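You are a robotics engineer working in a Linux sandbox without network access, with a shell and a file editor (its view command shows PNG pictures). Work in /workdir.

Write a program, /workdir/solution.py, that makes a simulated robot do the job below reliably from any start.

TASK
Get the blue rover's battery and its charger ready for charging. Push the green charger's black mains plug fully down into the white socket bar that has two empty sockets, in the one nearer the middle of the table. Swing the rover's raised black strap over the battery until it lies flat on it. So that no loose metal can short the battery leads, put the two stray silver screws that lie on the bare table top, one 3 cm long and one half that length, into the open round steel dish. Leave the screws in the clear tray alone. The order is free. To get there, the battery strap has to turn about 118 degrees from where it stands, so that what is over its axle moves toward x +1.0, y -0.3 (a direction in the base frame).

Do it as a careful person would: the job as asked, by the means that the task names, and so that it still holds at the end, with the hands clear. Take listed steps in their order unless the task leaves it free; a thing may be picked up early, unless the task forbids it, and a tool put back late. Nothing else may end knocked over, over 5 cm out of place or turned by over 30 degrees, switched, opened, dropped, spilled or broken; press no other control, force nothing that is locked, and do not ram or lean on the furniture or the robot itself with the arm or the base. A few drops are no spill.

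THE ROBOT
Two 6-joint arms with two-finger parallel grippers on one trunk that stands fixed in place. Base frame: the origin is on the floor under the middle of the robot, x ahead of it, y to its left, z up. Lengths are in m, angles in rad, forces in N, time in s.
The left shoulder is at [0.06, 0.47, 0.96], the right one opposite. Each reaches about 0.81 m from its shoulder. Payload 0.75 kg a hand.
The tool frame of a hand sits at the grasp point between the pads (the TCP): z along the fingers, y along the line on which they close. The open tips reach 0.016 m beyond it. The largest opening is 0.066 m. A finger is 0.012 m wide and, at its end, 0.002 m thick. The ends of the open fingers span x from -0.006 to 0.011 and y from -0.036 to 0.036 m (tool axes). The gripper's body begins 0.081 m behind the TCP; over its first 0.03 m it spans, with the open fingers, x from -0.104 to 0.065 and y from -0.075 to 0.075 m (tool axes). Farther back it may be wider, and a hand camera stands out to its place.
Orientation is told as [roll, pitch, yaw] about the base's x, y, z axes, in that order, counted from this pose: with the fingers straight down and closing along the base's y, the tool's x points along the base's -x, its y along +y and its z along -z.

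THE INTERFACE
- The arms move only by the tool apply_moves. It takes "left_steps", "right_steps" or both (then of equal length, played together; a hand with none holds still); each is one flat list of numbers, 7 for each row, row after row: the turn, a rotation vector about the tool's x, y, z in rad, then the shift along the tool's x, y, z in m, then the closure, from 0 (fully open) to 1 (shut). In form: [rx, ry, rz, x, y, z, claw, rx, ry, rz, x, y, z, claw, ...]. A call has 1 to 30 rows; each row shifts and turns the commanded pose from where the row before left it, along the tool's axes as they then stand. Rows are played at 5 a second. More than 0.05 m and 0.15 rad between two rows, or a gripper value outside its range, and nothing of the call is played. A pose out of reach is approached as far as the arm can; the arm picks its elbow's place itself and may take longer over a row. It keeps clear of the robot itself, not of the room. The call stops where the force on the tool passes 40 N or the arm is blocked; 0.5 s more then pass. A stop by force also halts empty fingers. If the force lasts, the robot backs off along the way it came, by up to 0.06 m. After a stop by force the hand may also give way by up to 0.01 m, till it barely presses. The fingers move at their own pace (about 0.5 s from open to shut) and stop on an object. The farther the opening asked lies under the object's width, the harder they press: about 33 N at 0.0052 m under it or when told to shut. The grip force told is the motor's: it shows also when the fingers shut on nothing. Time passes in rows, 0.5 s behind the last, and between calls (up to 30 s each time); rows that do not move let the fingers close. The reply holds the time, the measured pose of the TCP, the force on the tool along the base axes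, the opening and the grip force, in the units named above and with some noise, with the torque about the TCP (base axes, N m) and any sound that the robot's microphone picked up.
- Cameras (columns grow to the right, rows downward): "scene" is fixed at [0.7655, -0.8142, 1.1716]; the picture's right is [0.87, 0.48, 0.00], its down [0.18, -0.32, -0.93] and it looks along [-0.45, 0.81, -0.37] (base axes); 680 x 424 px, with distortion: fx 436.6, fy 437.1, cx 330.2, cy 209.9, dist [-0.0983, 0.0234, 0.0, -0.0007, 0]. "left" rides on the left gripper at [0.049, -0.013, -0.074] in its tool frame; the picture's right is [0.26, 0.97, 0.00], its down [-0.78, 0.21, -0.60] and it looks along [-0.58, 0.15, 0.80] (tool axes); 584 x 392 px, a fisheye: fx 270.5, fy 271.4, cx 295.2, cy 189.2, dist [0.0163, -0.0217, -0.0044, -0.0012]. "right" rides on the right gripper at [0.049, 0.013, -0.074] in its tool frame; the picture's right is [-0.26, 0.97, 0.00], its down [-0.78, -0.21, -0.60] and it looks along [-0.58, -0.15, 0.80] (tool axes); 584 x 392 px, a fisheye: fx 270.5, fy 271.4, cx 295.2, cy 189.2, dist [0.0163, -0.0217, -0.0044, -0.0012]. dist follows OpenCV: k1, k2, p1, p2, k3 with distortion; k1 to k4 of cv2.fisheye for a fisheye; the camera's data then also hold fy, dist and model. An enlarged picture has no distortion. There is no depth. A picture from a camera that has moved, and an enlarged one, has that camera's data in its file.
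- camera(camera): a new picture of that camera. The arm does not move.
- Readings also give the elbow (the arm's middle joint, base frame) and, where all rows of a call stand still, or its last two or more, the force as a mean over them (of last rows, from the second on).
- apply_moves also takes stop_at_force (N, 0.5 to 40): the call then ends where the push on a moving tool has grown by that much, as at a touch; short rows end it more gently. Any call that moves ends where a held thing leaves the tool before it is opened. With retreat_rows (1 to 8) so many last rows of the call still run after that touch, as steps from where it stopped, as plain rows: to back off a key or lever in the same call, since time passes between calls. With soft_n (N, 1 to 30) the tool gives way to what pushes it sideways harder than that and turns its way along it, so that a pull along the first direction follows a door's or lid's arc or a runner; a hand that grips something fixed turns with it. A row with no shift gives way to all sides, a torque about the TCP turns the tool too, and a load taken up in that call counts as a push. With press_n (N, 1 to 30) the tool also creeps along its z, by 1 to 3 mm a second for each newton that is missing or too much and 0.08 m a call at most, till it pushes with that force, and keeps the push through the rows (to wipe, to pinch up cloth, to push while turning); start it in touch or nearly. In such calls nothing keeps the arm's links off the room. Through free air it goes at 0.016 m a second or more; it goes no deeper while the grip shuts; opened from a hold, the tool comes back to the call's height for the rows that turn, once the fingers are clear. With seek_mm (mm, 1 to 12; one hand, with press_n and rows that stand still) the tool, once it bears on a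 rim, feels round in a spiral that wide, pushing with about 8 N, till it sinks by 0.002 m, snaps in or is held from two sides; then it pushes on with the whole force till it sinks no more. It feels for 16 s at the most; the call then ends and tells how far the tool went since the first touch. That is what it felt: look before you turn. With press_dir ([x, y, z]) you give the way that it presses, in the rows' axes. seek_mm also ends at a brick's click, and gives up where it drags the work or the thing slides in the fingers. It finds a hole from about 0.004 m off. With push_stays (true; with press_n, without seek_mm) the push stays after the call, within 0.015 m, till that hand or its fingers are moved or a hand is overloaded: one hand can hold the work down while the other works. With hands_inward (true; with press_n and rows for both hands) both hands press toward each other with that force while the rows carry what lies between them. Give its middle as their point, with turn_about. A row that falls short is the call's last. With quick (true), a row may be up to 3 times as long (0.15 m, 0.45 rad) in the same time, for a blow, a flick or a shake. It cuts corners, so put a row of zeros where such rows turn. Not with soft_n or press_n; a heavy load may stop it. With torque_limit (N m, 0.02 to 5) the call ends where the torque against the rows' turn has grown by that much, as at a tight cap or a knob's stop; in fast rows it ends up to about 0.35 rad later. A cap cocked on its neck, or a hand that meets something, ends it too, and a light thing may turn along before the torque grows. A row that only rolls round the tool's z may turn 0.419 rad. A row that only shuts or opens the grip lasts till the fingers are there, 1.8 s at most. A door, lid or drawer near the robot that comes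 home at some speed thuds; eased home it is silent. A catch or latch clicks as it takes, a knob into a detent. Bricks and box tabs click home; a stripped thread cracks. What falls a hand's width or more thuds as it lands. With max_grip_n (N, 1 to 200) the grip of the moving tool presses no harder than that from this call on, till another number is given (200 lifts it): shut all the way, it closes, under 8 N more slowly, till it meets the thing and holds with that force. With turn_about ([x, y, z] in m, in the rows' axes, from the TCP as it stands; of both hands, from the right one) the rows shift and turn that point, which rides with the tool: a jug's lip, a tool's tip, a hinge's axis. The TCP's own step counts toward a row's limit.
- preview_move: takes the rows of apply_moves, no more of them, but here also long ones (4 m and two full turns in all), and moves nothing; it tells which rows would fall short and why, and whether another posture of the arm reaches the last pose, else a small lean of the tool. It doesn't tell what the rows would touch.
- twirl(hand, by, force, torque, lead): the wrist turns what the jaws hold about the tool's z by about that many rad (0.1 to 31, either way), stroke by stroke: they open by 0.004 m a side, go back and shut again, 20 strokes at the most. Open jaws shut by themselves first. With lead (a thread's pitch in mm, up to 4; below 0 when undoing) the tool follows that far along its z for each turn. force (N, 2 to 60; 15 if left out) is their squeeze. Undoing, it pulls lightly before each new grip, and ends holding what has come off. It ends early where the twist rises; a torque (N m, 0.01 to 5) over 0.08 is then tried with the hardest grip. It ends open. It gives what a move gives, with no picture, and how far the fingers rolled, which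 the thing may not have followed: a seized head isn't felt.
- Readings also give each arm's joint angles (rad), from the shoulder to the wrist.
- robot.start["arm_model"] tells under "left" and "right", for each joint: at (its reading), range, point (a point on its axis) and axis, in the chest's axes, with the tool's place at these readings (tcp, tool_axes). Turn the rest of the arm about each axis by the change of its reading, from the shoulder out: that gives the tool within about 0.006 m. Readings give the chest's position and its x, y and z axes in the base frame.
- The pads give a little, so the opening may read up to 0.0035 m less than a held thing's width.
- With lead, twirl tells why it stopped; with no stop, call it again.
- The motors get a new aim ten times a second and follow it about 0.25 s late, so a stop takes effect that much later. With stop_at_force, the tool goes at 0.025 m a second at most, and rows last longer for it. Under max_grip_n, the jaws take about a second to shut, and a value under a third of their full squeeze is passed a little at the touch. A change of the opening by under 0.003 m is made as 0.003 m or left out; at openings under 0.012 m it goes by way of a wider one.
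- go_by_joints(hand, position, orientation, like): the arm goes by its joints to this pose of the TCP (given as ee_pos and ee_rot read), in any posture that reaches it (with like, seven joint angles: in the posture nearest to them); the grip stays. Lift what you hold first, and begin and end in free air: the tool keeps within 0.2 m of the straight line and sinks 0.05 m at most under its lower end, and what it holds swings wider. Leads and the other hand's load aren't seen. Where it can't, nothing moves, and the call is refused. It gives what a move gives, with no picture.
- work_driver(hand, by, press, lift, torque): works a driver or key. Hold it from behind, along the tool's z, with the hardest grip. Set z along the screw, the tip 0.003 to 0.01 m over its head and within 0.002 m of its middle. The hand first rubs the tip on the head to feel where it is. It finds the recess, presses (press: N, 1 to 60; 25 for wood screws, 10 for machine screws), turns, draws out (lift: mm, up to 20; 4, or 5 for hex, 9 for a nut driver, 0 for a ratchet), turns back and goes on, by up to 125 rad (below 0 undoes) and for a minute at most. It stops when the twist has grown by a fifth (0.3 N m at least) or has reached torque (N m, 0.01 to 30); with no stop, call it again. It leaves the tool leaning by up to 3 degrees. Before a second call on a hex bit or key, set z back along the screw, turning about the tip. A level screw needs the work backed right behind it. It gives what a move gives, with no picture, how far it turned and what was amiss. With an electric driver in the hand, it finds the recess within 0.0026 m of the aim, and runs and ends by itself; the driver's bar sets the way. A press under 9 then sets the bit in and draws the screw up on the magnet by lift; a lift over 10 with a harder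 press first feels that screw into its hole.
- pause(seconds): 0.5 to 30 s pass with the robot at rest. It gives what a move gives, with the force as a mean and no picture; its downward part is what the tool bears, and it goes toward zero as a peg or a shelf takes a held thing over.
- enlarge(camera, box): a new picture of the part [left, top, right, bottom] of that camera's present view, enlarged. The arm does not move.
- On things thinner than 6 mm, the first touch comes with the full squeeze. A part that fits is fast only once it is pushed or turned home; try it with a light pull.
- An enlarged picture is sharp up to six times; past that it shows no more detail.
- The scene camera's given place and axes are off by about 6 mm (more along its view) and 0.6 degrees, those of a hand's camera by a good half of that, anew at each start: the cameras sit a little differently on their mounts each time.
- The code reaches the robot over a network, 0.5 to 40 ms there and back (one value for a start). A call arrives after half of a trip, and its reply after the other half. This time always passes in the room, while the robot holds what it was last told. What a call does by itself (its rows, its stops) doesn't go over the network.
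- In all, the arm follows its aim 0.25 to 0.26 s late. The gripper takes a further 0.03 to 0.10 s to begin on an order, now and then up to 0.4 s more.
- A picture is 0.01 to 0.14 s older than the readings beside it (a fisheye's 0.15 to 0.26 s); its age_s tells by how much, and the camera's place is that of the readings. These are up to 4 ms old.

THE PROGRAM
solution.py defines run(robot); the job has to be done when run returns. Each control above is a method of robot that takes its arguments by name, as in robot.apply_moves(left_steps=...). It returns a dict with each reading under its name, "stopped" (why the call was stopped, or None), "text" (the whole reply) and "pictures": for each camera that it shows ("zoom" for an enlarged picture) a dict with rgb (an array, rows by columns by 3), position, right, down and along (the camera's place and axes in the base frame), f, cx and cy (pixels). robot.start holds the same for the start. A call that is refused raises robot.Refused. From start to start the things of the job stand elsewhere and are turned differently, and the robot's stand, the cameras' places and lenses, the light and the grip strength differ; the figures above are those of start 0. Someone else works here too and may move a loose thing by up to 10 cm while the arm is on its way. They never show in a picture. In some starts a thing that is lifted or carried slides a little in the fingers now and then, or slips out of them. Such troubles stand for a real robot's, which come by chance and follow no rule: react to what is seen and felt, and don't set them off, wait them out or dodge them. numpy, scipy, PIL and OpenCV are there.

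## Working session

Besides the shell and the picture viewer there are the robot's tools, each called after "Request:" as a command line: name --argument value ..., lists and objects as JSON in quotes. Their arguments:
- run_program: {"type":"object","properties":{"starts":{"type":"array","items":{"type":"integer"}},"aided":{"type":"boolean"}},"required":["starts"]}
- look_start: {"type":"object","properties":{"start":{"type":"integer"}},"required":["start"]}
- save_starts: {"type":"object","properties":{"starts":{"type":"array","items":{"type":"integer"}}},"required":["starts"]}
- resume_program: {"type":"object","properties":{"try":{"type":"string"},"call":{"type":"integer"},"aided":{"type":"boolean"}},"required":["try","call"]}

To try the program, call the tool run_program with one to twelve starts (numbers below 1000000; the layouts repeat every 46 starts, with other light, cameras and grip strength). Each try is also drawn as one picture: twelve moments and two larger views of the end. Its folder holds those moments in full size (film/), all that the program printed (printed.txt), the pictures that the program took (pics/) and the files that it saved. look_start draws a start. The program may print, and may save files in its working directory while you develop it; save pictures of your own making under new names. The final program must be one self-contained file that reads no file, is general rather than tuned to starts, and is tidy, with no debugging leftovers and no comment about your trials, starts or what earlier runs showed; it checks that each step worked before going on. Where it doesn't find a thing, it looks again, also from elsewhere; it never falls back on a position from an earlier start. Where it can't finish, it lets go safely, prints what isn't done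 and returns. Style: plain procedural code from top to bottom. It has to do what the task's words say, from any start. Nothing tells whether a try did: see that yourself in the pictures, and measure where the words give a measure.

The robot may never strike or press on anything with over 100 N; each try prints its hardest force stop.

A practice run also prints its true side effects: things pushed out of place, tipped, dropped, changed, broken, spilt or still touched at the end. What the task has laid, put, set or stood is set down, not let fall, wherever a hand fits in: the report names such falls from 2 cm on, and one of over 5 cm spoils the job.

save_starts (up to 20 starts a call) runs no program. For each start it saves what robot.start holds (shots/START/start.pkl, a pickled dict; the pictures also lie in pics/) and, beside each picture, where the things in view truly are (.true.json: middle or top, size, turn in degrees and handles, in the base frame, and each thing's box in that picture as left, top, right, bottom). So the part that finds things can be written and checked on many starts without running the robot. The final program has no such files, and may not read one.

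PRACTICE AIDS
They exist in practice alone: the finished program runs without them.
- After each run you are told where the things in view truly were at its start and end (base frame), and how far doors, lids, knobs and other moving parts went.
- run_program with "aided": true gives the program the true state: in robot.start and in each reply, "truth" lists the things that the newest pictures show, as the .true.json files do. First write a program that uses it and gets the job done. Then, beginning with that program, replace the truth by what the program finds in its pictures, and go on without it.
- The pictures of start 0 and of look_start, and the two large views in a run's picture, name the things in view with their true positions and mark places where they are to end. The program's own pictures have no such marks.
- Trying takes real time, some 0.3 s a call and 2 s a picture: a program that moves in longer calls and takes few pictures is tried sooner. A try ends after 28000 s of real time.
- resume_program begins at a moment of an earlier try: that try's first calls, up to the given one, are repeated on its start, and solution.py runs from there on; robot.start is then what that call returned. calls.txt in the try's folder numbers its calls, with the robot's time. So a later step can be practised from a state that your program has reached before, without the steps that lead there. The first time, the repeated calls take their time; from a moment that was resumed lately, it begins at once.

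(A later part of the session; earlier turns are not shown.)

```bash
cd /workdir && ls -la . src dev runs && cat dev/build.sh && cat src/a_core.py
```

```text
.:
total 80
drwxr-xr-x  9 agent agent  4096 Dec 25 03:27 .
drwxr-xr-x 22 root  root   4096 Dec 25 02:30 ..
drwxr-xr-x  2 agent agent  4096 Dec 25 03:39 __pycache__
drwxr-xr-x  2 agent agent  4096 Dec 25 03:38 dev
drwxr-xr-x  2 agent agent  4096 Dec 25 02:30 pics
drwxr-xr-x 24 agent agent  4096 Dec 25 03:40 runs
drwxr-xr-x 32 agent agent  4096 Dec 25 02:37 shots
-rw-r--r--  1 agent agent 44036 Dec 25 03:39 solution.py
drwxr-xr-x  2 agent agent  4096 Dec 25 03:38 src
drwxr-xr-x  3 agent agent  4096 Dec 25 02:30 start0

dev:
total 18516
drwxr-xr-x 2 agent agent    4096 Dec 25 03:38 .
drwxr-xr-x 9 agent agent    4096 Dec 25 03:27 ..
-rw-r--r-- 1 agent agent 1221703 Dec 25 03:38 a.png
-rw-r--r-- 1 agent agent 1066276 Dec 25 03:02 a0.png
-rw-r--r-- 1 agent agent 1495552 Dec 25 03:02 a5.png
-rw-r--r-- 1 agent agent    2636 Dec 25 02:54 anchor.py
-rw-r--r-- 1 agent agent 1661959 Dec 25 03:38 b.png
-rw-r--r-- 1 agent agent    4509 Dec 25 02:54 ba.py
-rw-r--r-- 1 agent agent    5381 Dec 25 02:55 ba0.txt
-rw-r--r-- 1 agent agent    5372 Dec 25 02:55 ba1.txt
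-rw-r--r-- 1 agent agent    5367 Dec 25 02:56 ba2.txt
-rw-r--r-- 1 agent agent     200 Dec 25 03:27 build.sh
-rw-r--r-- 1 agent agent 1897298 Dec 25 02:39 c.png
-rw-r--r-- 1 agent agent     723 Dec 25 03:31 env.py
-rw-r--r-- 1 agent agent    1971 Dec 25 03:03 fing.py
-rw-r--r-- 1 agent agent    1482 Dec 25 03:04 fing2.py
-rw-r--r-- 1 agent agent    2891 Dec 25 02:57 fitk.py
-rw-r--r-- 1 agent agent    1919 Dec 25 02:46 geo.py
-rw-r--r-- 1 agent agent     711 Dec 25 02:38 lib0.py
-rw-r--r-- 1 agent agent    3013 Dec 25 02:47 lib1.py
-rw-r--r-- 1 agent agent 2276418 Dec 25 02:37 m0.png
-rw-r--r-- 1 agent agent 2284524 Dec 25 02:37 m12.png
-rw-r--r-- 1 agent agent 2335945 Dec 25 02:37 m18.png
-rw-r--r-- 1 agent agent 2310172 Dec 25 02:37 m24.png
-rw-r--r-- 1 agent agent 2244651 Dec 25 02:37 m6.png
-rw-r--r-- 1 agent agent     678 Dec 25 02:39 mont.py
-rw-r--r-- 1 agent agent     846 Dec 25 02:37 summ.py
-rw-r--r-- 1 agent agent     942 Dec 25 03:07 t1.py
-rw-r--r-- 1 agent agent    1138 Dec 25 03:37 t10.py
-rw-r--r-- 1 agent agent    1365 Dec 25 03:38 t11.py
-rw-r--r-- 1 agent agent     414 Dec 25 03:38 t12.py
-rw-r--r-- 1 agent agent     774 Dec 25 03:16 t2.py
-rw-r--r-- 1 agent agent    1044 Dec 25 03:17 t3.py
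-rw-r--r-- 1 agent agent     680 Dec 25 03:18 t4.py
-rw-r--r-- 1 agent agent     928 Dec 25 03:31 t5.py
-rw-r--r-- 1 agent agent     912 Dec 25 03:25 t6.py
-rw-r--r-- 1 agent agent     992 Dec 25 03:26 t7.py
-rw-r--r-- 1 agent agent     583 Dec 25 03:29 t8.py
-rw-r--r-- 1 agent agent    1105 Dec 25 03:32 t9.py
-rw-r--r-- 1 agent agent    1396 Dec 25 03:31 wrap.py

runs:
total 96
drwxr-xr-x 24 agent agent 4096 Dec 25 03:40 .
drwxr-xr-x  9 agent agent 4096 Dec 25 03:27 ..
drwxr-xr-x  4 agent agent 4096 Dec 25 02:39 003_start0
drwxr-xr-x  4 agent agent 4096 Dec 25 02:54 005_start0
drwxr-xr-x  4 agent agent 4096 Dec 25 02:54 005_start1
drwxr-xr-x  4 agent agent 4096 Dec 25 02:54 005_start2
drwxr-xr-x  4 agent agent 4096 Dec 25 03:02 006_start0
drwxr-xr-x  4 agent agent 4096 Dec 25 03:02 006_start5
drwxr-xr-x  4 agent agent 4096 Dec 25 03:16 007_start0
drwxr-xr-x  4 agent agent 4096 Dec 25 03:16 007_start1
drwxr-xr-x  4 agent agent 4096 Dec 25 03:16 007_start13
drwxr-xr-x  4 agent agent 4096 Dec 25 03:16 007_start28
drwxr-xr-x  4 agent agent 4096 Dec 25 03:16 007_start3
drwxr-xr-x  4 agent agent 4096 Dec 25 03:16 007_start4
drwxr-xr-x  4 agent agent 4096 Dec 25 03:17 007_start5
drwxr-xr-x  4 agent agent 4096 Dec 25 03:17 007_start8
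drwxr-xr-x  4 agent agent 4096 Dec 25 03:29 008_start0
drwxr-xr-x  4 agent agent 4096 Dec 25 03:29 008_start3
drwxr-xr-x  4 agent agent 4096 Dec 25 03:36 009_start0
drwxr-xr-x  4 agent agent 4096 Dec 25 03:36 009_start1
drwxr-xr-x  4 agent agent 4096 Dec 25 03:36 009_start13
drwxr-xr-x  4 agent agent 4096 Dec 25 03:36 009_start28
drwxr-xr-x  4 agent agent 4096 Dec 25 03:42 010_start0
drwxr-xr-x  4 agent agent 4096 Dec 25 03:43 010_start1

src:
total 68
drwxr-xr-x 2 agent agent  4096 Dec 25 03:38 .
drwxr-xr-x 9 agent agent  4096 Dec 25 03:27 ..
-rw-r--r-- 1 agent agent 14122 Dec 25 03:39 a_core.py
-rw-r--r-- 1 agent agent  5056 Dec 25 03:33 b_calib.py
-rw-r--r-- 1 agent agent 12232 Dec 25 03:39 c_find.py
-rw-r--r-- 1 agent agent  4780 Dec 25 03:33 d_strap.py
-rw-r--r-- 1 agent agent  6302 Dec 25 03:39 e_plug.py
-rw-r--r-- 1 agent agent   148 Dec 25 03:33 z_test.py
-rw-r--r-- 1 agent agent  1419 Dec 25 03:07 z_tour.py
cd /workdir && cat src/a_core.py src/b_calib.py src/c_find.py src/d_strap.py $(ls src/e_*.py src/f_*.py 2>/dev/null) src/${1:-z_test}.py dev/wrap.py > solution.py && python3 -m py_compile solution.py
"""Plugs the charger in, clears two stray screws into the dish and folds the battery strap down.

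Each arm first calibrates itself from its own camera. From then on all poses are true poses in the
base frame. A hand's pose is (tip, rot), where tip lies midway between the ends of the fingers.
"""
from itertools import product
from types import SimpleNamespace

import cv2
import numpy as np
from scipy import ndimage
from scipy.optimize import least_squares
from scipy.spatial.transform import Rotation

# The robot.
UPPER_ARM, FOREARM, WRIST_TO_TIP, TCP_TO_TIP = 0.3059, 0.3, 0.2158, 0.016
ELBOW_KINK = 0.1959
FULL_OPENING = 0.066
FINGER_CORNER = np.array([0.0078, 0.0334, 0.0003])
PAD_MIDDLE = np.array([0.0025, 0.0, 0.0])
FINGERS_DOWN = np.diag([-1.0, 1.0, -1.0])
TOOL_ON_WRIST = np.array([[0.0, 0.0, 1.0], [0.0, 1.0, 0.0], [-1.0, 0.0, 0.0]])
X, Y, UP = np.eye(3)

# The things: heights over the floor and sizes.
TABLE, SOCKET_FACE, DISH_RIM, BATTERY_TOP = 0.74, 0.7797, 0.763, 0.853
PIN_SPACING, PIN_LENGTH = 0.019, 0.019
PLUG_HALF, PLUG_ROUNDING = np.array([0.0177, 0.0197, 0.0118]), 0.0054
DISH_RADIUS = 0.0445
SCREWS = {"long screw": 0.03, "short screw": 0.014}
LABEL_WHITE, LABEL_GREEN, LABEL_WIDTH = 0.08, 0.06, 0.042
HINGE_ALONG, HINGE_ACROSS = -0.01, -0.0246


class Trouble(Exception):
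    """A step did not work."""


# ---------------------------------------------------------------- geometry

def turn(vector):
    return Rotation.from_rotvec(vector).as_matrix()


def turn_vector(matrix):
    return Rotation.from_matrix(matrix).as_rotvec()


def unit(v):
    return v / np.linalg.norm(v, axis=-1, keepdims=True)


def heading_of(v):
    return np.arctan2(v[1], v[0])


def along(angle):
    return np.array([np.cos(angle), np.sin(angle), 0.0])


def wrapped(angle, period=2 * np.pi):
    return (angle + period / 2) % period - period / 2


def forward(arm, q):
    """The hand's pose at six joint angles."""
    base = turn(UP * arm.side * q[0])
    upper = base @ turn(Y * (q[1] + ELBOW_KINK - np.pi / 2))
    fore = base @ turn(Y * (q[1] + q[2] - np.pi / 2))
    wrist = Rotation.from_euler("XYX", [arm.side * q[3], q[4], arm.side * q[5]]).as_matrix()
    rot = fore @ wrist @ TOOL_ON_WRIST
    return arm.shoulder + upper[:, 0] * UPPER_ARM + fore[:, 0] * FOREARM + rot[:, 2] * WRIST_TO_TIP, rot


def inverse(arm, tip, rot):
    """The joint angles for a pose; a stretched arm where the pose is too far off."""
    wrist = tip - rot[:, 2] * WRIST_TO_TIP - arm.shoulder
    span = min(np.linalg.norm(wrist), UPPER_ARM + FOREARM - 1e-6)
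    bend = np.arccos((span ** 2 - UPPER_ARM ** 2 - FOREARM ** 2) / (2 * UPPER_ARM * FOREARM))
    rise = np.arcsin(unit(wrist)[2]) + np.arctan2(FOREARM * np.sin(bend), UPPER_ARM + FOREARM * np.cos(bend))
    shoulder, elbow = np.pi / 2 - ELBOW_KINK - rise, bend + ELBOW_KINK
    fore = turn(UP * heading_of(wrist)) @ turn(Y * (shoulder + elbow - np.pi / 2))
    roll, pitch, twist = Rotation.from_matrix(fore.T @ rot @ TOOL_ON_WRIST.T).as_euler("XYX")
    return np.array([arm.side * heading_of(wrist), shoulder, elbow, arm.side * roll, pitch, arm.side * twist])


def reachable(arm, tip, rot):
    """True if the pose keeps clear of the joints' ends and of the stretched arm and wrist."""
    q = inverse(arm, tip, rot) - arm.offset
    return q[1] < 1.17 and 0.68 < q[2] < 2.7 and abs(q[3]) < 1.3 and 0.2 < q[4] < 2.05 and abs(q[5]) < 2.8


def outward(arm, point):
    return heading_of(point - arm.shoulder)


def leaning(arm, point, yaw, lean=0.0, sideways=0.0):
    """Fingers down at this yaw, then leant so that they point away from the shoulder."""
    out = outward(arm, point)
    return turn(along(out) * sideways) @ turn(along(out - np.pi / 2) * lean) @ turn(UP * yaw) @ FINGERS_DOWN


# ---------------------------------------------------------------- moving

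def new_arm(robot, name):
    side = 1 if name == "right" else -1
    start = robot.start
    arm = SimpleNamespace(robot=robot, name=name, side=side, reply=start, closure=0.0, offset=np.zeros(6),
                          heading=np.ones(6), extra_lead=np.zeros((2, 6)))
    arm.shoulder = np.array(start["arm_model"][name]["point"][1]) + start["chest position"]
    tip, rot = arm.sent = read_pose(arm)
    picture = start["pictures"][name]
    arm.mount = rot.T @ (picture["position"] - tip), rot.T @ picture_axes(picture)
    arm.aim = joints(arm)
    return arm


def read_pose(arm):
    """The hand's pose as the motors tell it."""
    rot = Rotation.from_euler("xyz", arm.reply[arm.name + "_ee_rot"]).as_matrix() @ FINGERS_DOWN
    return arm.reply[arm.name + "_ee_pos"] + rot[:, 2] * TCP_TO_TIP, rot


def joints(arm):
    return inverse(arm, *read_pose(arm)) + arm.offset


def pose(arm):
    return forward(arm, joints(arm))


def opening(arm):
    return arm.reply[arm.name + "_grip_width"]


def lead(arm, q):
    """How far each joint's command has to run ahead to overcome its friction and sag."""
    reach = np.linalg.norm((forward(arm, q)[0] - arm.shoulder)[:2]) - 0.38
    sag = np.array([0, -0.0095 - 0.04 * reach, 0.002 + 0.02 * reach, 0, 0, 0])
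    friction = np.array([0.003, 0.018 + 0.022 * reach, 0.008, 0.004, 0.004, 0.004])
    return sag + arm.heading * friction + np.where(arm.heading > 0, *arm.extra_lead)


def send(arm, poses, rest=0, **options):
    """Commands these poses in turn, then some rows of rest. False if the robot stopped on the way."""
    rows = []
    for tip, rot in poses:
        last_tip, last_rot = arm.sent
        shift = tip - last_tip - (rot - last_rot)[:, 2] * TCP_TO_TIP
        twist = turn_vector(last_rot.T @ rot)
        count = int(max(np.linalg.norm(shift) / 0.048, np.linalg.norm(twist) / 0.145)) + 1
        for k in range(count):
            rows.append([*twist / count, *(last_rot @ turn(twist * k / count)).T @ shift / count, arm.closure])
        arm.sent = tip, rot
    rows += [[0.0] * 6 + [arm.closure]] * rest
    for first in range(0, len(rows), 30):
        steps = [float(value) for row in rows[first:first + 30] for value in row]
        arm.reply = arm.robot.apply_moves(**{arm.name + "_steps": steps}, **options)
        if arm.reply["stopped"] or "out of reach" in arm.reply["text"]:
            arm.sent, arm.aim = read_pose(arm), joints(arm)
            return False
    return True


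def follow(arm, path, free=True, **options):
    """Leads the joints along a path. In free air it also learns how far they trail."""
    poses, driven = [], np.zeros(6)
    for q in path:
        step = q - arm.aim
        heading = np.where(np.abs(step) > 2e-4, np.sign(step), arm.heading)
        driven = np.where(heading == arm.heading, driven, 0) + np.abs(step)
        arm.heading, arm.aim = heading, q
        poses.append(forward(arm, q - arm.offset + lead(arm, q)))
    done = send(arm, poses, **options)
    LEADLOG(arm, driven, free and done)
    if done and free:
        short = np.clip(arm.aim - joints(arm), -0.01, 0.01) * (driven > 0) * 0.7
        arm.extra_lead[(arm.heading < 0).astype(int), np.arange(6)] += short
        arm.extra_lead = np.clip(arm.extra_lead, -0.03, 0.03)
    return done


def eased(steps):
    """Fractions of a way of so many steps, with a slower start and end."""
    t = np.linspace(0, 1, int(steps * 1.25) + 2)[1:]
    return t - 0.4 * np.sin(2 * np.pi * t) / (2 * np.pi)


def glide(arm, tip, rot=None, step=0.03, **options):
    """Moves the fingertips along a straight line, with the wrist turning the way its joints allow."""
    start_tip, start_rot = forward(arm, arm.aim)
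    rot = start_rot if rot is None else rot
    start, goal = arm.aim, inverse(arm, tip, rot)
    path = []
    for t in eased(max(np.linalg.norm(tip - start_tip) / step, np.abs(goal - start)[3:].max() / (4 * step))):
        between = forward(arm, start + (goal - start) * t)[1]
        path.append(inverse(arm, start_tip + (tip - start_tip) * t, between))
    return follow(arm, path, **options)


def swing(arm, tip, rot, **options):
    """Moves joint by joint, for long ways high over the table."""
    start, goal = arm.aim, inverse(arm, tip, rot)
    steps = max(np.linalg.norm(tip - forward(arm, start)[0]) / 0.035, np.abs(goal - start).max() / 0.11)
    return follow(arm, [start + (goal - start) * t for t in eased(steps)], **options)


def settle(arm, tolerance=0.001, tries=5):
    """Corrects the joints until the hand stands at its aim."""
    goal = arm.aim
    for _ in range(tries):
        now = joints(arm)
        if np.linalg.norm(pose(arm)[0] - forward(arm, goal)[0]) < tolerance and np.abs(goal - now).max() < 0.01:
            break
        arm.aim = np.where(np.abs(goal - now) > 0.0012, now, goal)
        follow(arm, [goal], rest=1)
    arm.aim = goal


def set_fingers(arm, width, **options):
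    arm.closure = float(np.clip(1 - width / FULL_OPENING, 0, 1))
    send(arm, [], rest=4, **options)


def wake(arm):
    """Raises the hand a little by an absolute move, so that the commanded pose is known."""
    tip, rot = read_pose(arm)
    tcp = np.array([tip[0], tip[1], 1.04])
    arm.reply = arm.robot.go_by_joints(hand=arm.name, position=tcp.tolist(), orientation=[0.0, 0.0, 0.0])
    arm.sent, arm.aim = (tcp - UP * TCP_TO_TIP, FINGERS_DOWN), joints(arm)


# ---------------------------------------------------------------- looking

def picture_axes(picture):
    return Rotation.from_matrix(np.transpose([picture["right"], picture["down"], picture["along"]])).as_matrix()


def place_camera(arm, shot):
    """Gives a shot the camera's place and axes, from the joint readings that it was taken at."""
    shot.hand = tip, rot = forward(arm, shot.readings + arm.offset)
    shot.eye, shot.axes = tip + rot @ arm.mount[0], rot @ arm.mount[1]
    return shot


def as_shot(arm, picture):
    shot = SimpleNamespace(rgb=picture["rgb"], focal=np.array([picture["f"], picture.get("fy", picture["f"])]),
                           centre=np.array([picture["cx"], picture["cy"]]), dist=picture.get("dist"),
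                           readings=inverse(arm, *read_pose(arm)), opening=opening(arm))
    return place_camera(arm, shot)


def look(arm):
    """A whole picture of the hand's camera, once the arm is at rest."""
    arm.reply = arm.robot.pause(seconds=0.5)
    return as_shot(arm, arm.robot.camera(camera=arm.name)["pictures"][arm.name])


def zoom(arm, point, radius):
    """An enlarged picture of what lies within radius of a point, once the arm is at rest."""
    arm.reply = arm.robot.pause(seconds=0.5)
    whole = as_shot(arm, arm.robot.start["pictures"][arm.name])
    size = np.array(whole.rgb.shape[1::-1])
    half = np.clip(whole.focal[0] * np.arctan(radius / np.linalg.norm(point - whole.eye)), 30, 150)
    middle = np.clip(project(whole, point), half, size - half)
    box = [int(value) for value in (*middle - half, *middle + half)]
    return as_shot(arm, arm.robot.enlarge(camera=arm.name, box=box)["pictures"]["zoom"])


def fisheye_radius(shot, angle):
    return angle * np.polyval([*shot.dist[::-1], 1], angle ** 2)


def to_pixels(shot, local):
    """Pixels of points given in the camera's own axes."""
    if shot.dist is None:
        return local[..., :2] / np.maximum(local[..., 2:], 1e-6) * shot.focal + shot.centre
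    off_axis = np.linalg.norm(local[..., :2], axis=-1, keepdims=True) + 1e-12
    angle = np.minimum(np.arctan2(off_axis, local[..., 2:]), 1.3)
    return local[..., :2] / off_axis * fisheye_radius(shot, angle) * shot.focal + shot.centre


def project(shot, points):
    return to_pixels(shot, (points - shot.eye) @ shot.axes)


def local_rays(shot, pixels):
    flat = (pixels - shot.centre) / shot.focal
    if shot.dist is not None:
        radius = np.linalg.norm(flat, axis=-1, keepdims=True) + 1e-12
        angles = np.linspace(0, 1.3, 400)
        flat = flat / radius * np.tan(np.interp(radius, fisheye_radius(shot, angles), angles))
    return unit(np.concatenate([flat, np.ones_like(flat[..., :1])], axis=-1))


def on_level(shot, pixels, height):
    """Where the pixels' rays meet a level plane."""
    rays = local_rays(shot, pixels) @ shot.axes.T
    return shot.eye + rays * (height - shot.eye[2]) / np.minimum(rays[..., 2:], -1e-3)


def level_grid(middle, half, cell):
    """Points of a level square, laid out like a picture with x to the right and y downward."""
    offsets = np.arange(-round(half / cell), round(half / cell) + 1) * cell
    return middle + offsets[None, :, None] * X + offsets[:, None, None] * Y


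def sample(image, pixels, method=cv2.INTER_LINEAR):
    pixels = pixels.astype(np.float32)
    return cv2.remap(image, pixels[..., 0], pixels[..., 1], method)


def shown(shot, points):
    """Which of these points lie in the picture, clear of the fingers."""
    local = (points - shot.eye) @ shot.axes
    pixels = to_pixels(shot, local)
    inside = np.all((pixels > 1) & (pixels < np.array(shot.rgb.shape[1::-1]) - 2), axis=-1) & (unit(local)[..., 2] > 0.55)
    tip, rot = shot.hand
    eye, rays = (shot.eye - tip) @ rot, (points - shot.eye) @ rot
    at_tips = eye - rays * eye[2] / np.maximum(rays[..., 2:], 1e-6)
    outside = np.abs(at_tips[..., 1]) - shot.opening / 2
    at_pad = eye + rays * (np.sign(rays[..., 1:2]) * (shot.opening / 2 - 0.002) - eye[1]) / (rays[..., 1:2] + 1e-12)
    return inside & ((outside < -0.002) | (at_tips[..., 0] > 0.01 - 0.2 * outside)
                     | (at_pad[..., 0] < 0.35 * at_pad[..., 2] - 0.005))


def from_above(shot, grid):
    """A picture laid onto a level grid, and where that shows the grid from steeply enough."""
    return sample(shot.rgb, project(shot, grid)), shown(shot, grid) & (unit(grid - shot.eye)[..., 2] < -0.5)


def stance(arm, point, distance, twist=0.0, sideways=0.0):
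    """The most upright pose from which the camera sees a point, clear of the fingers, at this distance."""
    sight = arm.mount[1] @ unit(np.array([0.0, -0.33, 1.0]))
    for lean in np.arange(-0.15, 1.1, 0.05):
        rot = leaning(arm, point, outward(arm, point) + twist, lean, sideways)
        tip = point - rot @ (sight * distance + arm.mount[0])
        if reachable(arm, tip, rot):
            return tip, rot
    return None
```

```bash
cd /workdir && cat src/b_calib.py src/c_find.py
```

```text
# ---------------------------------------------------------------- calibration

def grey(rgb):
    return rgb.mean(axis=2, dtype=np.float32)


def tamed(miss):
    """Misses as they count in a robust fit: large ones hardly more than moderate ones."""
    return np.sign(miss) * np.sqrt(np.log1p(miss ** 2))


def finger_corners(shots):
    """The pixels of the open fingers' near corners. The fingers are what stays dark in all pictures."""
    brightest = np.max([grey(shot.rgb) for shot in shots], axis=0)
    height, width = brightest.shape
    level = 0.62 * np.median(brightest[height // 8:height // 2, width // 3:2 * width // 3])
    fine = cv2.resize(brightest, None, fx=4, fy=4, interpolation=cv2.INTER_CUBIC)[:height * 3]
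    dark = cv2.morphologyEx((fine < level).astype(np.uint8), cv2.MORPH_OPEN, np.ones((3, 3)))
    labels = ndimage.label(dark)[0]
    rows, columns = np.nonzero(np.isin(labels, labels[-1]) & (labels > 0))
    pixels = (np.column_stack([columns, rows]) + 0.5) / 4 - 0.5
    corners = []
    for side in (-1, 1):
        inward = side * (width / 2 - pixels[:, 0])
        near = pixels[(-130 < inward) & (inward < 0) & (pixels[:, 1] > 70)]
        corners.append(near[np.argsort(near @ [side * 0.7, 1.0])[:3]].mean(axis=0))
    return np.array(corners)


def features(shot, middle):
    """SIFT points of a picture, taken from its view from above: their places there, rays and descriptors."""
    grid = level_grid(middle, 0.3, 0.0008)
    pixels = project(shot, grid).astype(np.float32)
    above = cv2.cvtColor(sample(shot.rgb, pixels), cv2.COLOR_RGB2GRAY)
    usable = np.uint8(shown(shot, grid) & (np.linalg.norm(grid - shot.eye, axis=-1) < 0.55))
    points, descriptors = cv2.SIFT_create(1500, contrastThreshold=0.02).detectAndCompute(
        above, cv2.erode(usable, np.ones((13, 13))))
    places = np.array([point.pt for point in points])
    return places * 0.0008, local_rays(shot, sample(pixels, places[None])[0]), descriptors


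def matched_rays(shots, middle):
    """For points seen in two pictures: both pictures' numbers and both rays."""
    found = [features(shot, middle) for shot in shots]
    numbers, rays = [], []
    for i, j in zip(*np.triu_indices(len(shots), 1)):
        pairs = np.array([(best.queryIdx, best.trainIdx)
                          for best, second in cv2.BFMatcher().knnMatch(found[i][2], found[j][2], k=2)
                          if best.distance < 0.7 * second.distance], int).reshape(-1, 2)
        pairs = pairs[np.linalg.norm(found[i][0][pairs[:, 0]] - found[j][0][pairs[:, 1]], axis=1) < 0.07]
        if len(pairs) >= 8:
            pairs = pairs[::len(pairs) // 80 + 1]
            numbers += [(i, j)] * len(pairs)
            rays += list(np.stack([found[i][1][pairs[:, 0]], found[j][1][pairs[:, 1]]], axis=1))
    return np.array(numbers), np.array(rays)


def calibrate(arm, shots, middle):
    """Finds the joints' offsets and the camera's seat that make all pictures agree."""
    corners = finger_corners(shots)
    numbers, rays = matched_rays(shots, middle)
    seat, seat_axes = arm.mount
    corner_points = np.array([FINGER_CORNER * [1, side, 1] for side in (-1, 1)])
    spread = np.r_[[0.03] * 6, [0.004] * 3, [0.006] * 3, [0.0015] * 6 * len(shots)]

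    def mount(x):
        return seat + x[6:9], turn(x[9:12]) @ seat_axes

    def misses(x):
        place, axes = mount(x)
        hands = [forward(arm, shot.readings + x[:6] + play) for shot, play in zip(shots, x[12:].reshape(-1, 6))]
        eyes = np.array([tip + rot @ place for tip, rot in hands])[numbers]
        sights = np.einsum("npij,npj->npi", np.array([rot @ axes for _, rot in hands])[numbers], rays)
        across = np.cross(unit(eyes[:, 1] - eyes[:, 0])[:, None], sights)
        return np.sum(across[:, 0] * sights[:, 1], axis=1) / np.sqrt(np.sum(across ** 2, axis=(1, 2))) * shots[0].focal[0]

    def residuals(y, scale):
        x = np.r_[y, np.zeros(len(spread) - len(y))] * spread
        place, axes = mount(x)
        seen = to_pixels(shots[0], (corner_points - place) @ axes)
        return np.r_[0.7 * tamed(misses(x) / scale), 4 * tamed((seen - corners).ravel() / (4 * scale)), y]

    y = np.zeros(12)
    for scale in (10.0, 3.0, 1.0):
        y = least_squares(residuals, y, args=(scale,), max_nfev=15).x
    x = least_squares(residuals, np.r_[y, np.zeros(6 * len(shots))], args=(0.5,), max_nfev=10).x * spread
    arm.aim = arm.aim + x[:6] - arm.offset
    arm.offset, arm.mount = x[:6], mount(x)
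    arm.dbg = dict(x=x, y=y*spread[:12], n=len(numbers), med=np.median(np.abs(misses(x))), corners=corners)
    return np.mean(np.abs(misses(x)) < 1.0) > 0.5


def level_arm(arm, shots, landmark, height):
    """Corrects the shoulder's offset, which the pictures alone hardly tell, by a landmark's known height."""
    tilt = np.eye(6)[1] * (landmark[2] - height) / np.linalg.norm((landmark - arm.shoulder)[:2])
    DBG('level', arm.name, landmark[2] - height)
    arm.offset, arm.aim = arm.offset + tilt, arm.aim + tilt
    for shot in shots:
        place_camera(arm, shot)


# ---------------------------------------------------------------- finding things

def merged_from_above(shots, grid):
    """The median of several pictures on a level grid: sharp for what lies at the grid's height."""
    views = [from_above(shot, grid) for shot in shots]
    count = np.sum([seen for _, seen in views], axis=0)
    ordered = np.sort([np.where(seen[..., None], rgb, 255) for rgb, seen in views], axis=0)
    return np.take_along_axis(ordered, (count // 2)[None, ..., None], axis=0)[0] * (count > 0)[..., None].astype(np.uint8)


def lifted_into_focus(shots, point, radius):
    """The point moved up or down to where the pictures agree best on the flat patch around it."""
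    rises = np.arange(-0.014, 0.0141, 0.0005)
    patch = level_grid(point, radius, 0.0007)
    useful = [shot for shot in shots if from_above(shot, patch)[1].all()]
    if len(useful) < 2:
        return point
    agreement = []
    for rise in rises:
        views = np.array([grey(from_above(shot, patch + UP * rise)[0]).ravel() for shot in useful])
        agreement.append(np.linalg.norm(unit(views - views.mean(axis=1, keepdims=True)).sum(axis=0)))
    return point + UP * rises[np.argmax(ndimage.gaussian_filter1d(agreement, 2))]


def meeting_point(eyes, points):
    """The point nearest to all the lines from the eyes through the points."""
    rays = unit(np.subtract(points, eyes))
    across = np.eye(3) - rays[:, :, None] * rays[:, None, :]
    return np.linalg.lstsq(across.sum(axis=0), np.einsum("nij,nj->i", across, eyes), rcond=None)[0]


def disc(radius, cell):
    size = 2 * int(round(radius / cell)) + 1
    return cv2.getStructuringElement(cv2.MORPH_ELLIPSE, (size, size))


def blobs(mask):
    """For each connected part of a mask, its rows and columns."""
    labels = ndimage.label(mask)[0]
    return [where for label, where in ndimage.value_indices(labels).items() if label]


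def peaks(score, radius, least):
    """Rows and columns of the local maxima, best first."""
    found = np.argwhere((score >= ndimage.maximum_filter(score, 2 * radius + 1)) & (score > least))
    return [tuple(place) for place in found[np.argsort(-score[tuple(found.T)])]]


def is_green(rgb):
    return (rgb[..., 1] > 1.2 * rgb[..., 0] + 2) & (rgb[..., 1] > 1.05 * rgb[..., 2])


def find_battery(shots, middle):
    """Where the green and white halves of the battery's label meet, and the direction toward the white."""
    cell = 0.0015
    grid = level_grid(np.array([*middle[:2], BATTERY_TOP]), 0.27, cell)
    rgb = merged_from_above(shots, grid)
    white = np.float32((rgb.min(axis=2) > 0.7 * rgb.max(axis=2)) & (grey(rgb) > 0.55 * np.percentile(grey(rgb), 98)))
    green = np.float32(is_green(rgb))
    offsets = level_grid(np.zeros(3), 0.09, cell)
    best = 1.3, None
    for angle in np.radians(np.arange(0, 360, 2)):
        score = 0
        for mask, length in ((white, LABEL_WHITE), (green, -LABEL_GREEN)):
            beyond = np.maximum(np.abs(offsets @ along(angle) - length / 2) - abs(length) / 2,
                                np.abs(offsets @ along(angle + np.pi / 2)) - LABEL_WIDTH / 2)
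            inside, border = beyond < 0, (0 <= beyond) & (beyond < 0.006)
            score = score + cv2.filter2D(mask, -1, inside / inside.sum() - border / border.sum())
        if score.max() > best[0]:
            best = score.max(), (grid.reshape(-1, 3)[score.argmax()], along(angle))
    return best[1]


def find_sockets(shot, middle, half, cell):
    """Pairs of dark holes in a plain bright face: each pair's middle and direction."""
    grid = level_grid(np.array([*middle[:2], SOCKET_FACE]), half, cell)
    rgb, seen = from_above(shot, grid)
    image = cv2.GaussianBlur(grey(rgb), (0, 0), 0.0004 / cell) + 1
    face = cv2.morphologyEx(image, cv2.MORPH_CLOSE, np.ones(disc(0.005, cell).shape))
    darkness = np.where(seen & (face > 0.35 * np.percentile(face, 90)), 1 - image / face, -1)
    holes = []
    for place in peaks(cv2.GaussianBlur(darkness, (0, 0), 0.0012 / cell), int(0.004 / cell), 0.2):
        window = tuple(slice(max(k - int(0.008 / cell), 0), k + int(0.008 / cell) + 1) for k in place)
        distance = np.linalg.norm(grid[window] - grid[place], axis=-1)
        if np.abs(darkness[window][(0.0055 < distance) & (distance < 0.008)]).max() < 0.3 * darkness[place]:
            weight = np.maximum(darkness[window] - 0.4 * darkness[place], 0) * (distance < 0.005)
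            holes.append(np.tensordot(weight, grid[window], 2) / weight.sum())
    return [((a + b) / 2, unit(b - a)) for k, a in enumerate(holes) for b in holes[:k]
            if abs(np.linalg.norm(b - a) - PIN_SPACING) < 0.002]


def find_dish(shots, middle, half):
    """The centre of the dish's rim: a circle of its size whose edge shows all the way round."""
    cell = 0.001
    grid = level_grid(np.array([*middle[:2], DISH_RIM]), half + DISH_RADIUS + 0.01, cell)
    offsets = level_grid(np.zeros(3), DISH_RADIUS + 0.004, cell)
    ring = np.exp(-((np.linalg.norm(offsets, axis=-1) - DISH_RADIUS) / 0.001) ** 2)
    votes = looks = 0
    for shot in shots:
        rgb, seen = from_above(shot, grid)
        image = cv2.GaussianBlur(np.log(grey(rgb) + 20), (0, 0), 0.7)
        slope = np.gradient(image, axis=1) + 1j * np.gradient(image, axis=0)
        edge = slope ** 2 / (np.abs(slope) ** 2 + 0.02 ** 2) * seen
        angle = 2 * np.arctan2(offsets[..., 1], offsets[..., 0])
        votes += cv2.filter2D(edge.real, -1, ring * np.cos(angle)) + cv2.filter2D(edge.imag, -1, ring * np.sin(angle))
        looks += cv2.filter2D(seen.astype(np.float32), -1, ring)
    score = votes / np.maximum(looks, 0.8 * ring.sum()) * (np.abs(grid - middle)[..., :2].max(axis=-1) < half)
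    best = np.unravel_index(score.argmax(), score.shape)
    return grid[best], score


def find_screws(shot, middle, half, cell, turns=24):
    """Colourless bars of a screw's size that lie alone on something plain and bright, best first."""
    grid = level_grid(np.array([*middle[:2], TABLE + 0.002]), half, cell)
    rgb, seen = from_above(shot, grid)
    ground = cv2.medianBlur(rgb, 2 * int(0.007 / cell) + 1) + np.float32(8)
    ratio = (cv2.GaussianBlur(rgb, (0, 0), 0.0002 / cell) + np.float32(8)) / ground
    bright = seen & (grey(ground) > 0.35 * np.percentile(grey(ground), 90))
    mark = cv2.dilate(np.clip(np.abs(np.log(grey(ratio))) / 0.2, 0, 1), disc(0.0005, cell)) * bright
    colour = np.clip((ratio.max(axis=2) / ratio.min(axis=2) - 1.3) / 0.2, 0, 1)
    clutter = np.where(bright, mark, 1).astype(np.float32)
    offsets = level_grid(np.zeros(3), 0.024, cell)
    found = []
    for name, length in SCREWS.items():
        scores = []
        for angle in np.arange(turns) * np.pi / turns:
            past_end = np.abs(offsets @ along(angle)) - length / 2
            aside = np.abs(offsets @ along(angle + np.pi / 2))
            bar = np.clip(0.5 - np.maximum(past_end, aside - 0.0016) / cell, 0, 1)
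            ends = (0.001 < past_end) & (past_end < 0.005) & (aside < 0.002)
            gap = np.hypot(np.maximum(past_end + 0.002, 0), aside)
            border = (0.0035 < gap) & (gap < 0.007)
            scores.append(cv2.filter2D(mark - 2 * colour, -1, bar / bar.sum())
                          - cv2.filter2D(clutter, -1, border / border.sum() + 0.5 * ends / ends.sum()))
        score = np.max(scores, axis=0)
        for place in peaks(score, int(0.008 / cell), 0.2):
            found.append(SimpleNamespace(name=name, centre=grid[place], score=score[place], eye=shot.eye,
                                         yaw=np.argmax([s[place] for s in scores]) * np.pi / turns))
    return sorted(found, key=lambda screw: -screw.score)


def plug_candidates(shots, middle, half):
    """Places of colourless dark lumps of the plug's size, best first."""
    cell = 0.002
    grid = level_grid(np.array([*middle[:2], TABLE + 0.032]), half, cell)
    rgb = merged_from_above(shots, grid).astype(np.float32)
    dark = np.float32(grey(rgb) < 0.4 * np.percentile(grey(rgb), 70))
    coloured = np.float32(np.ptp(rgb, axis=2) > 0.45 * rgb.max(axis=2) + 10)
    radius = np.linalg.norm(level_grid(np.zeros(3), 0.05, cell), axis=-1)
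    core, border = radius < 0.016, (0.033 < radius) & (radius < 0.046)
    score = cv2.filter2D(dark - coloured, -1, core / core.sum()) - cv2.filter2D(dark + coloured, -1, border / border.sum())
    return [(grid[place], score[place]) for place in peaks(score, 15, 0.3)]


def brightness(shot):
    """The picture in grey, as a share of what its bright parts show."""
    image = cv2.GaussianBlur(grey(shot.rgb), (0, 0), 1.0)
    return image / np.percentile(image, 85)


def outline_rays(shot, middle):
    """Rays along the sharp edges near a point that have something thick and dark on its side."""
    image = brightness(shot)
    slope = np.stack([cv2.Sobel(np.log(image + 0.08), -1, *way) / 8 for way in ((1, 0), (0, 1))], axis=-1)
    ridges = cv2.Canny(*np.int16(np.moveaxis(slope, -1, 0) * 1000), 45, 70, L2gradient=True) > 0
    pixels, outwards = np.argwhere(ridges)[:, ::-1], unit(slope[ridges])
    millimetre = shot.focal[0] * 0.001 / np.linalg.norm(middle - shot.eye)
    within = pixels[:, None] - outwards[:, None] * np.arange(2, 12)[:, None] * millimetre
    thick = np.sort(sample(image, within), axis=1)[:, -3] < 0.52
    offset = pixels - project(shot, middle)
    facing = np.sum(unit(offset) * outwards, axis=1) > 0.45
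    pixels = pixels[thick & facing & (np.linalg.norm(offset, axis=1) < 42 * millimetre)]
    rays = local_rays(shot, np.random.default_rng(0).permutation(pixels)) @ shot.axes.T
    return rays[shown(shot, shot.eye + rays)][:150]


def plug_gaps(centre, rot, eyes, rays):
    """How far each ray passes outside the plug's rounded body."""
    starts, ways = (eyes - centre) @ rot, rays @ rot
    edge_normals = unit(np.cross(ways[:, None], np.eye(3)) + 1e-12)
    first = unit(np.cross(ways, [0.3, 0.5, 0.7]))[:, None]
    angles = np.linspace(0, np.pi, 14, endpoint=False)[:, None]
    normals = np.hstack([edge_normals, first * np.cos(angles) + np.cross(ways[:, None], first) * np.sin(angles)])
    reach = np.abs(normals) @ (PLUG_HALF - PLUG_ROUNDING) + PLUG_ROUNDING
    return np.max(np.abs(np.einsum("nkj,nj->nk", normals, starts)) - reach, axis=1)


def fit_plug(eyes, rays, centre, rot, spread):
    """Fits the plug's body to its outline, from a pose that is known to within spread (shift, then turn)."""
    def moved(y):
        return centre + rot @ (y * spread)[:3], rot @ turn((y * spread)[3:])

    def residuals(y, scale):
        return np.r_[0.5 * tamed(plug_gaps(*moved(y), eyes, rays) / scale), y]

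    y = np.zeros(6)
    for scale in (0.004, 0.0015, 0.0005):
        fit = least_squares(residuals, y, args=(scale,), max_nfev=10)
        y = fit.x
    centre, rot = moved(y)
    return SimpleNamespace(centre=centre, rot=rot, cost=fit.cost, gaps=plug_gaps(centre, rot, eyes, rays))


def darkness_at(shots, plug, points):
    """The share of some points of the plug's own frame that the pictures show as dark."""
    places = (plug.centre + points @ plug.rot.T)[None]
    return np.mean([sample(brightness(shot), project(shot, places)) < 0.45 for shot in shots])


def find_plug(shots, middle):
    """The plug's pose: x along its row of pins, the cord toward -y, the pins toward -z."""
    outlines = [outline_rays(shot, middle) for shot in shots]
    eyes = np.repeat([shot.eye for shot in shots], [len(rays) for rays in outlines], axis=0)
    rays = np.vstack(outlines)
    if len(rays) < 60 * len(shots):
        return None
    spread = np.array([0.02] * 3 + [0.5] * 3)
    plug = min((fit_plug(eyes[::3], rays[::3], middle, turn(UP * yaw), spread) for yaw in np.arange(4) * np.pi / 4),
               key=lambda fit: fit.cost)
    sleeve = np.array([[x, -y, z] for x, z in ((-0.003, 0), (0.003, 0), (0, -0.003), (0, 0.003)) for y in (0.024, 0.028, 0.032)])
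    turned = [fit_plug(eyes, rays, plug.centre, plug.rot @ turn(UP * k * np.pi / 2), spread) for k in range(4)]
    DBG('turned', [(round(f.cost), round(darkness_at(shots, f, sleeve), 2)) for f in turned])
    plug = max(turned, key=lambda fit: darkness_at(shots, fit, sleeve) - fit.cost / len(rays))
    plug.eyes, plug.rays = eyes, rays
    return plug
```

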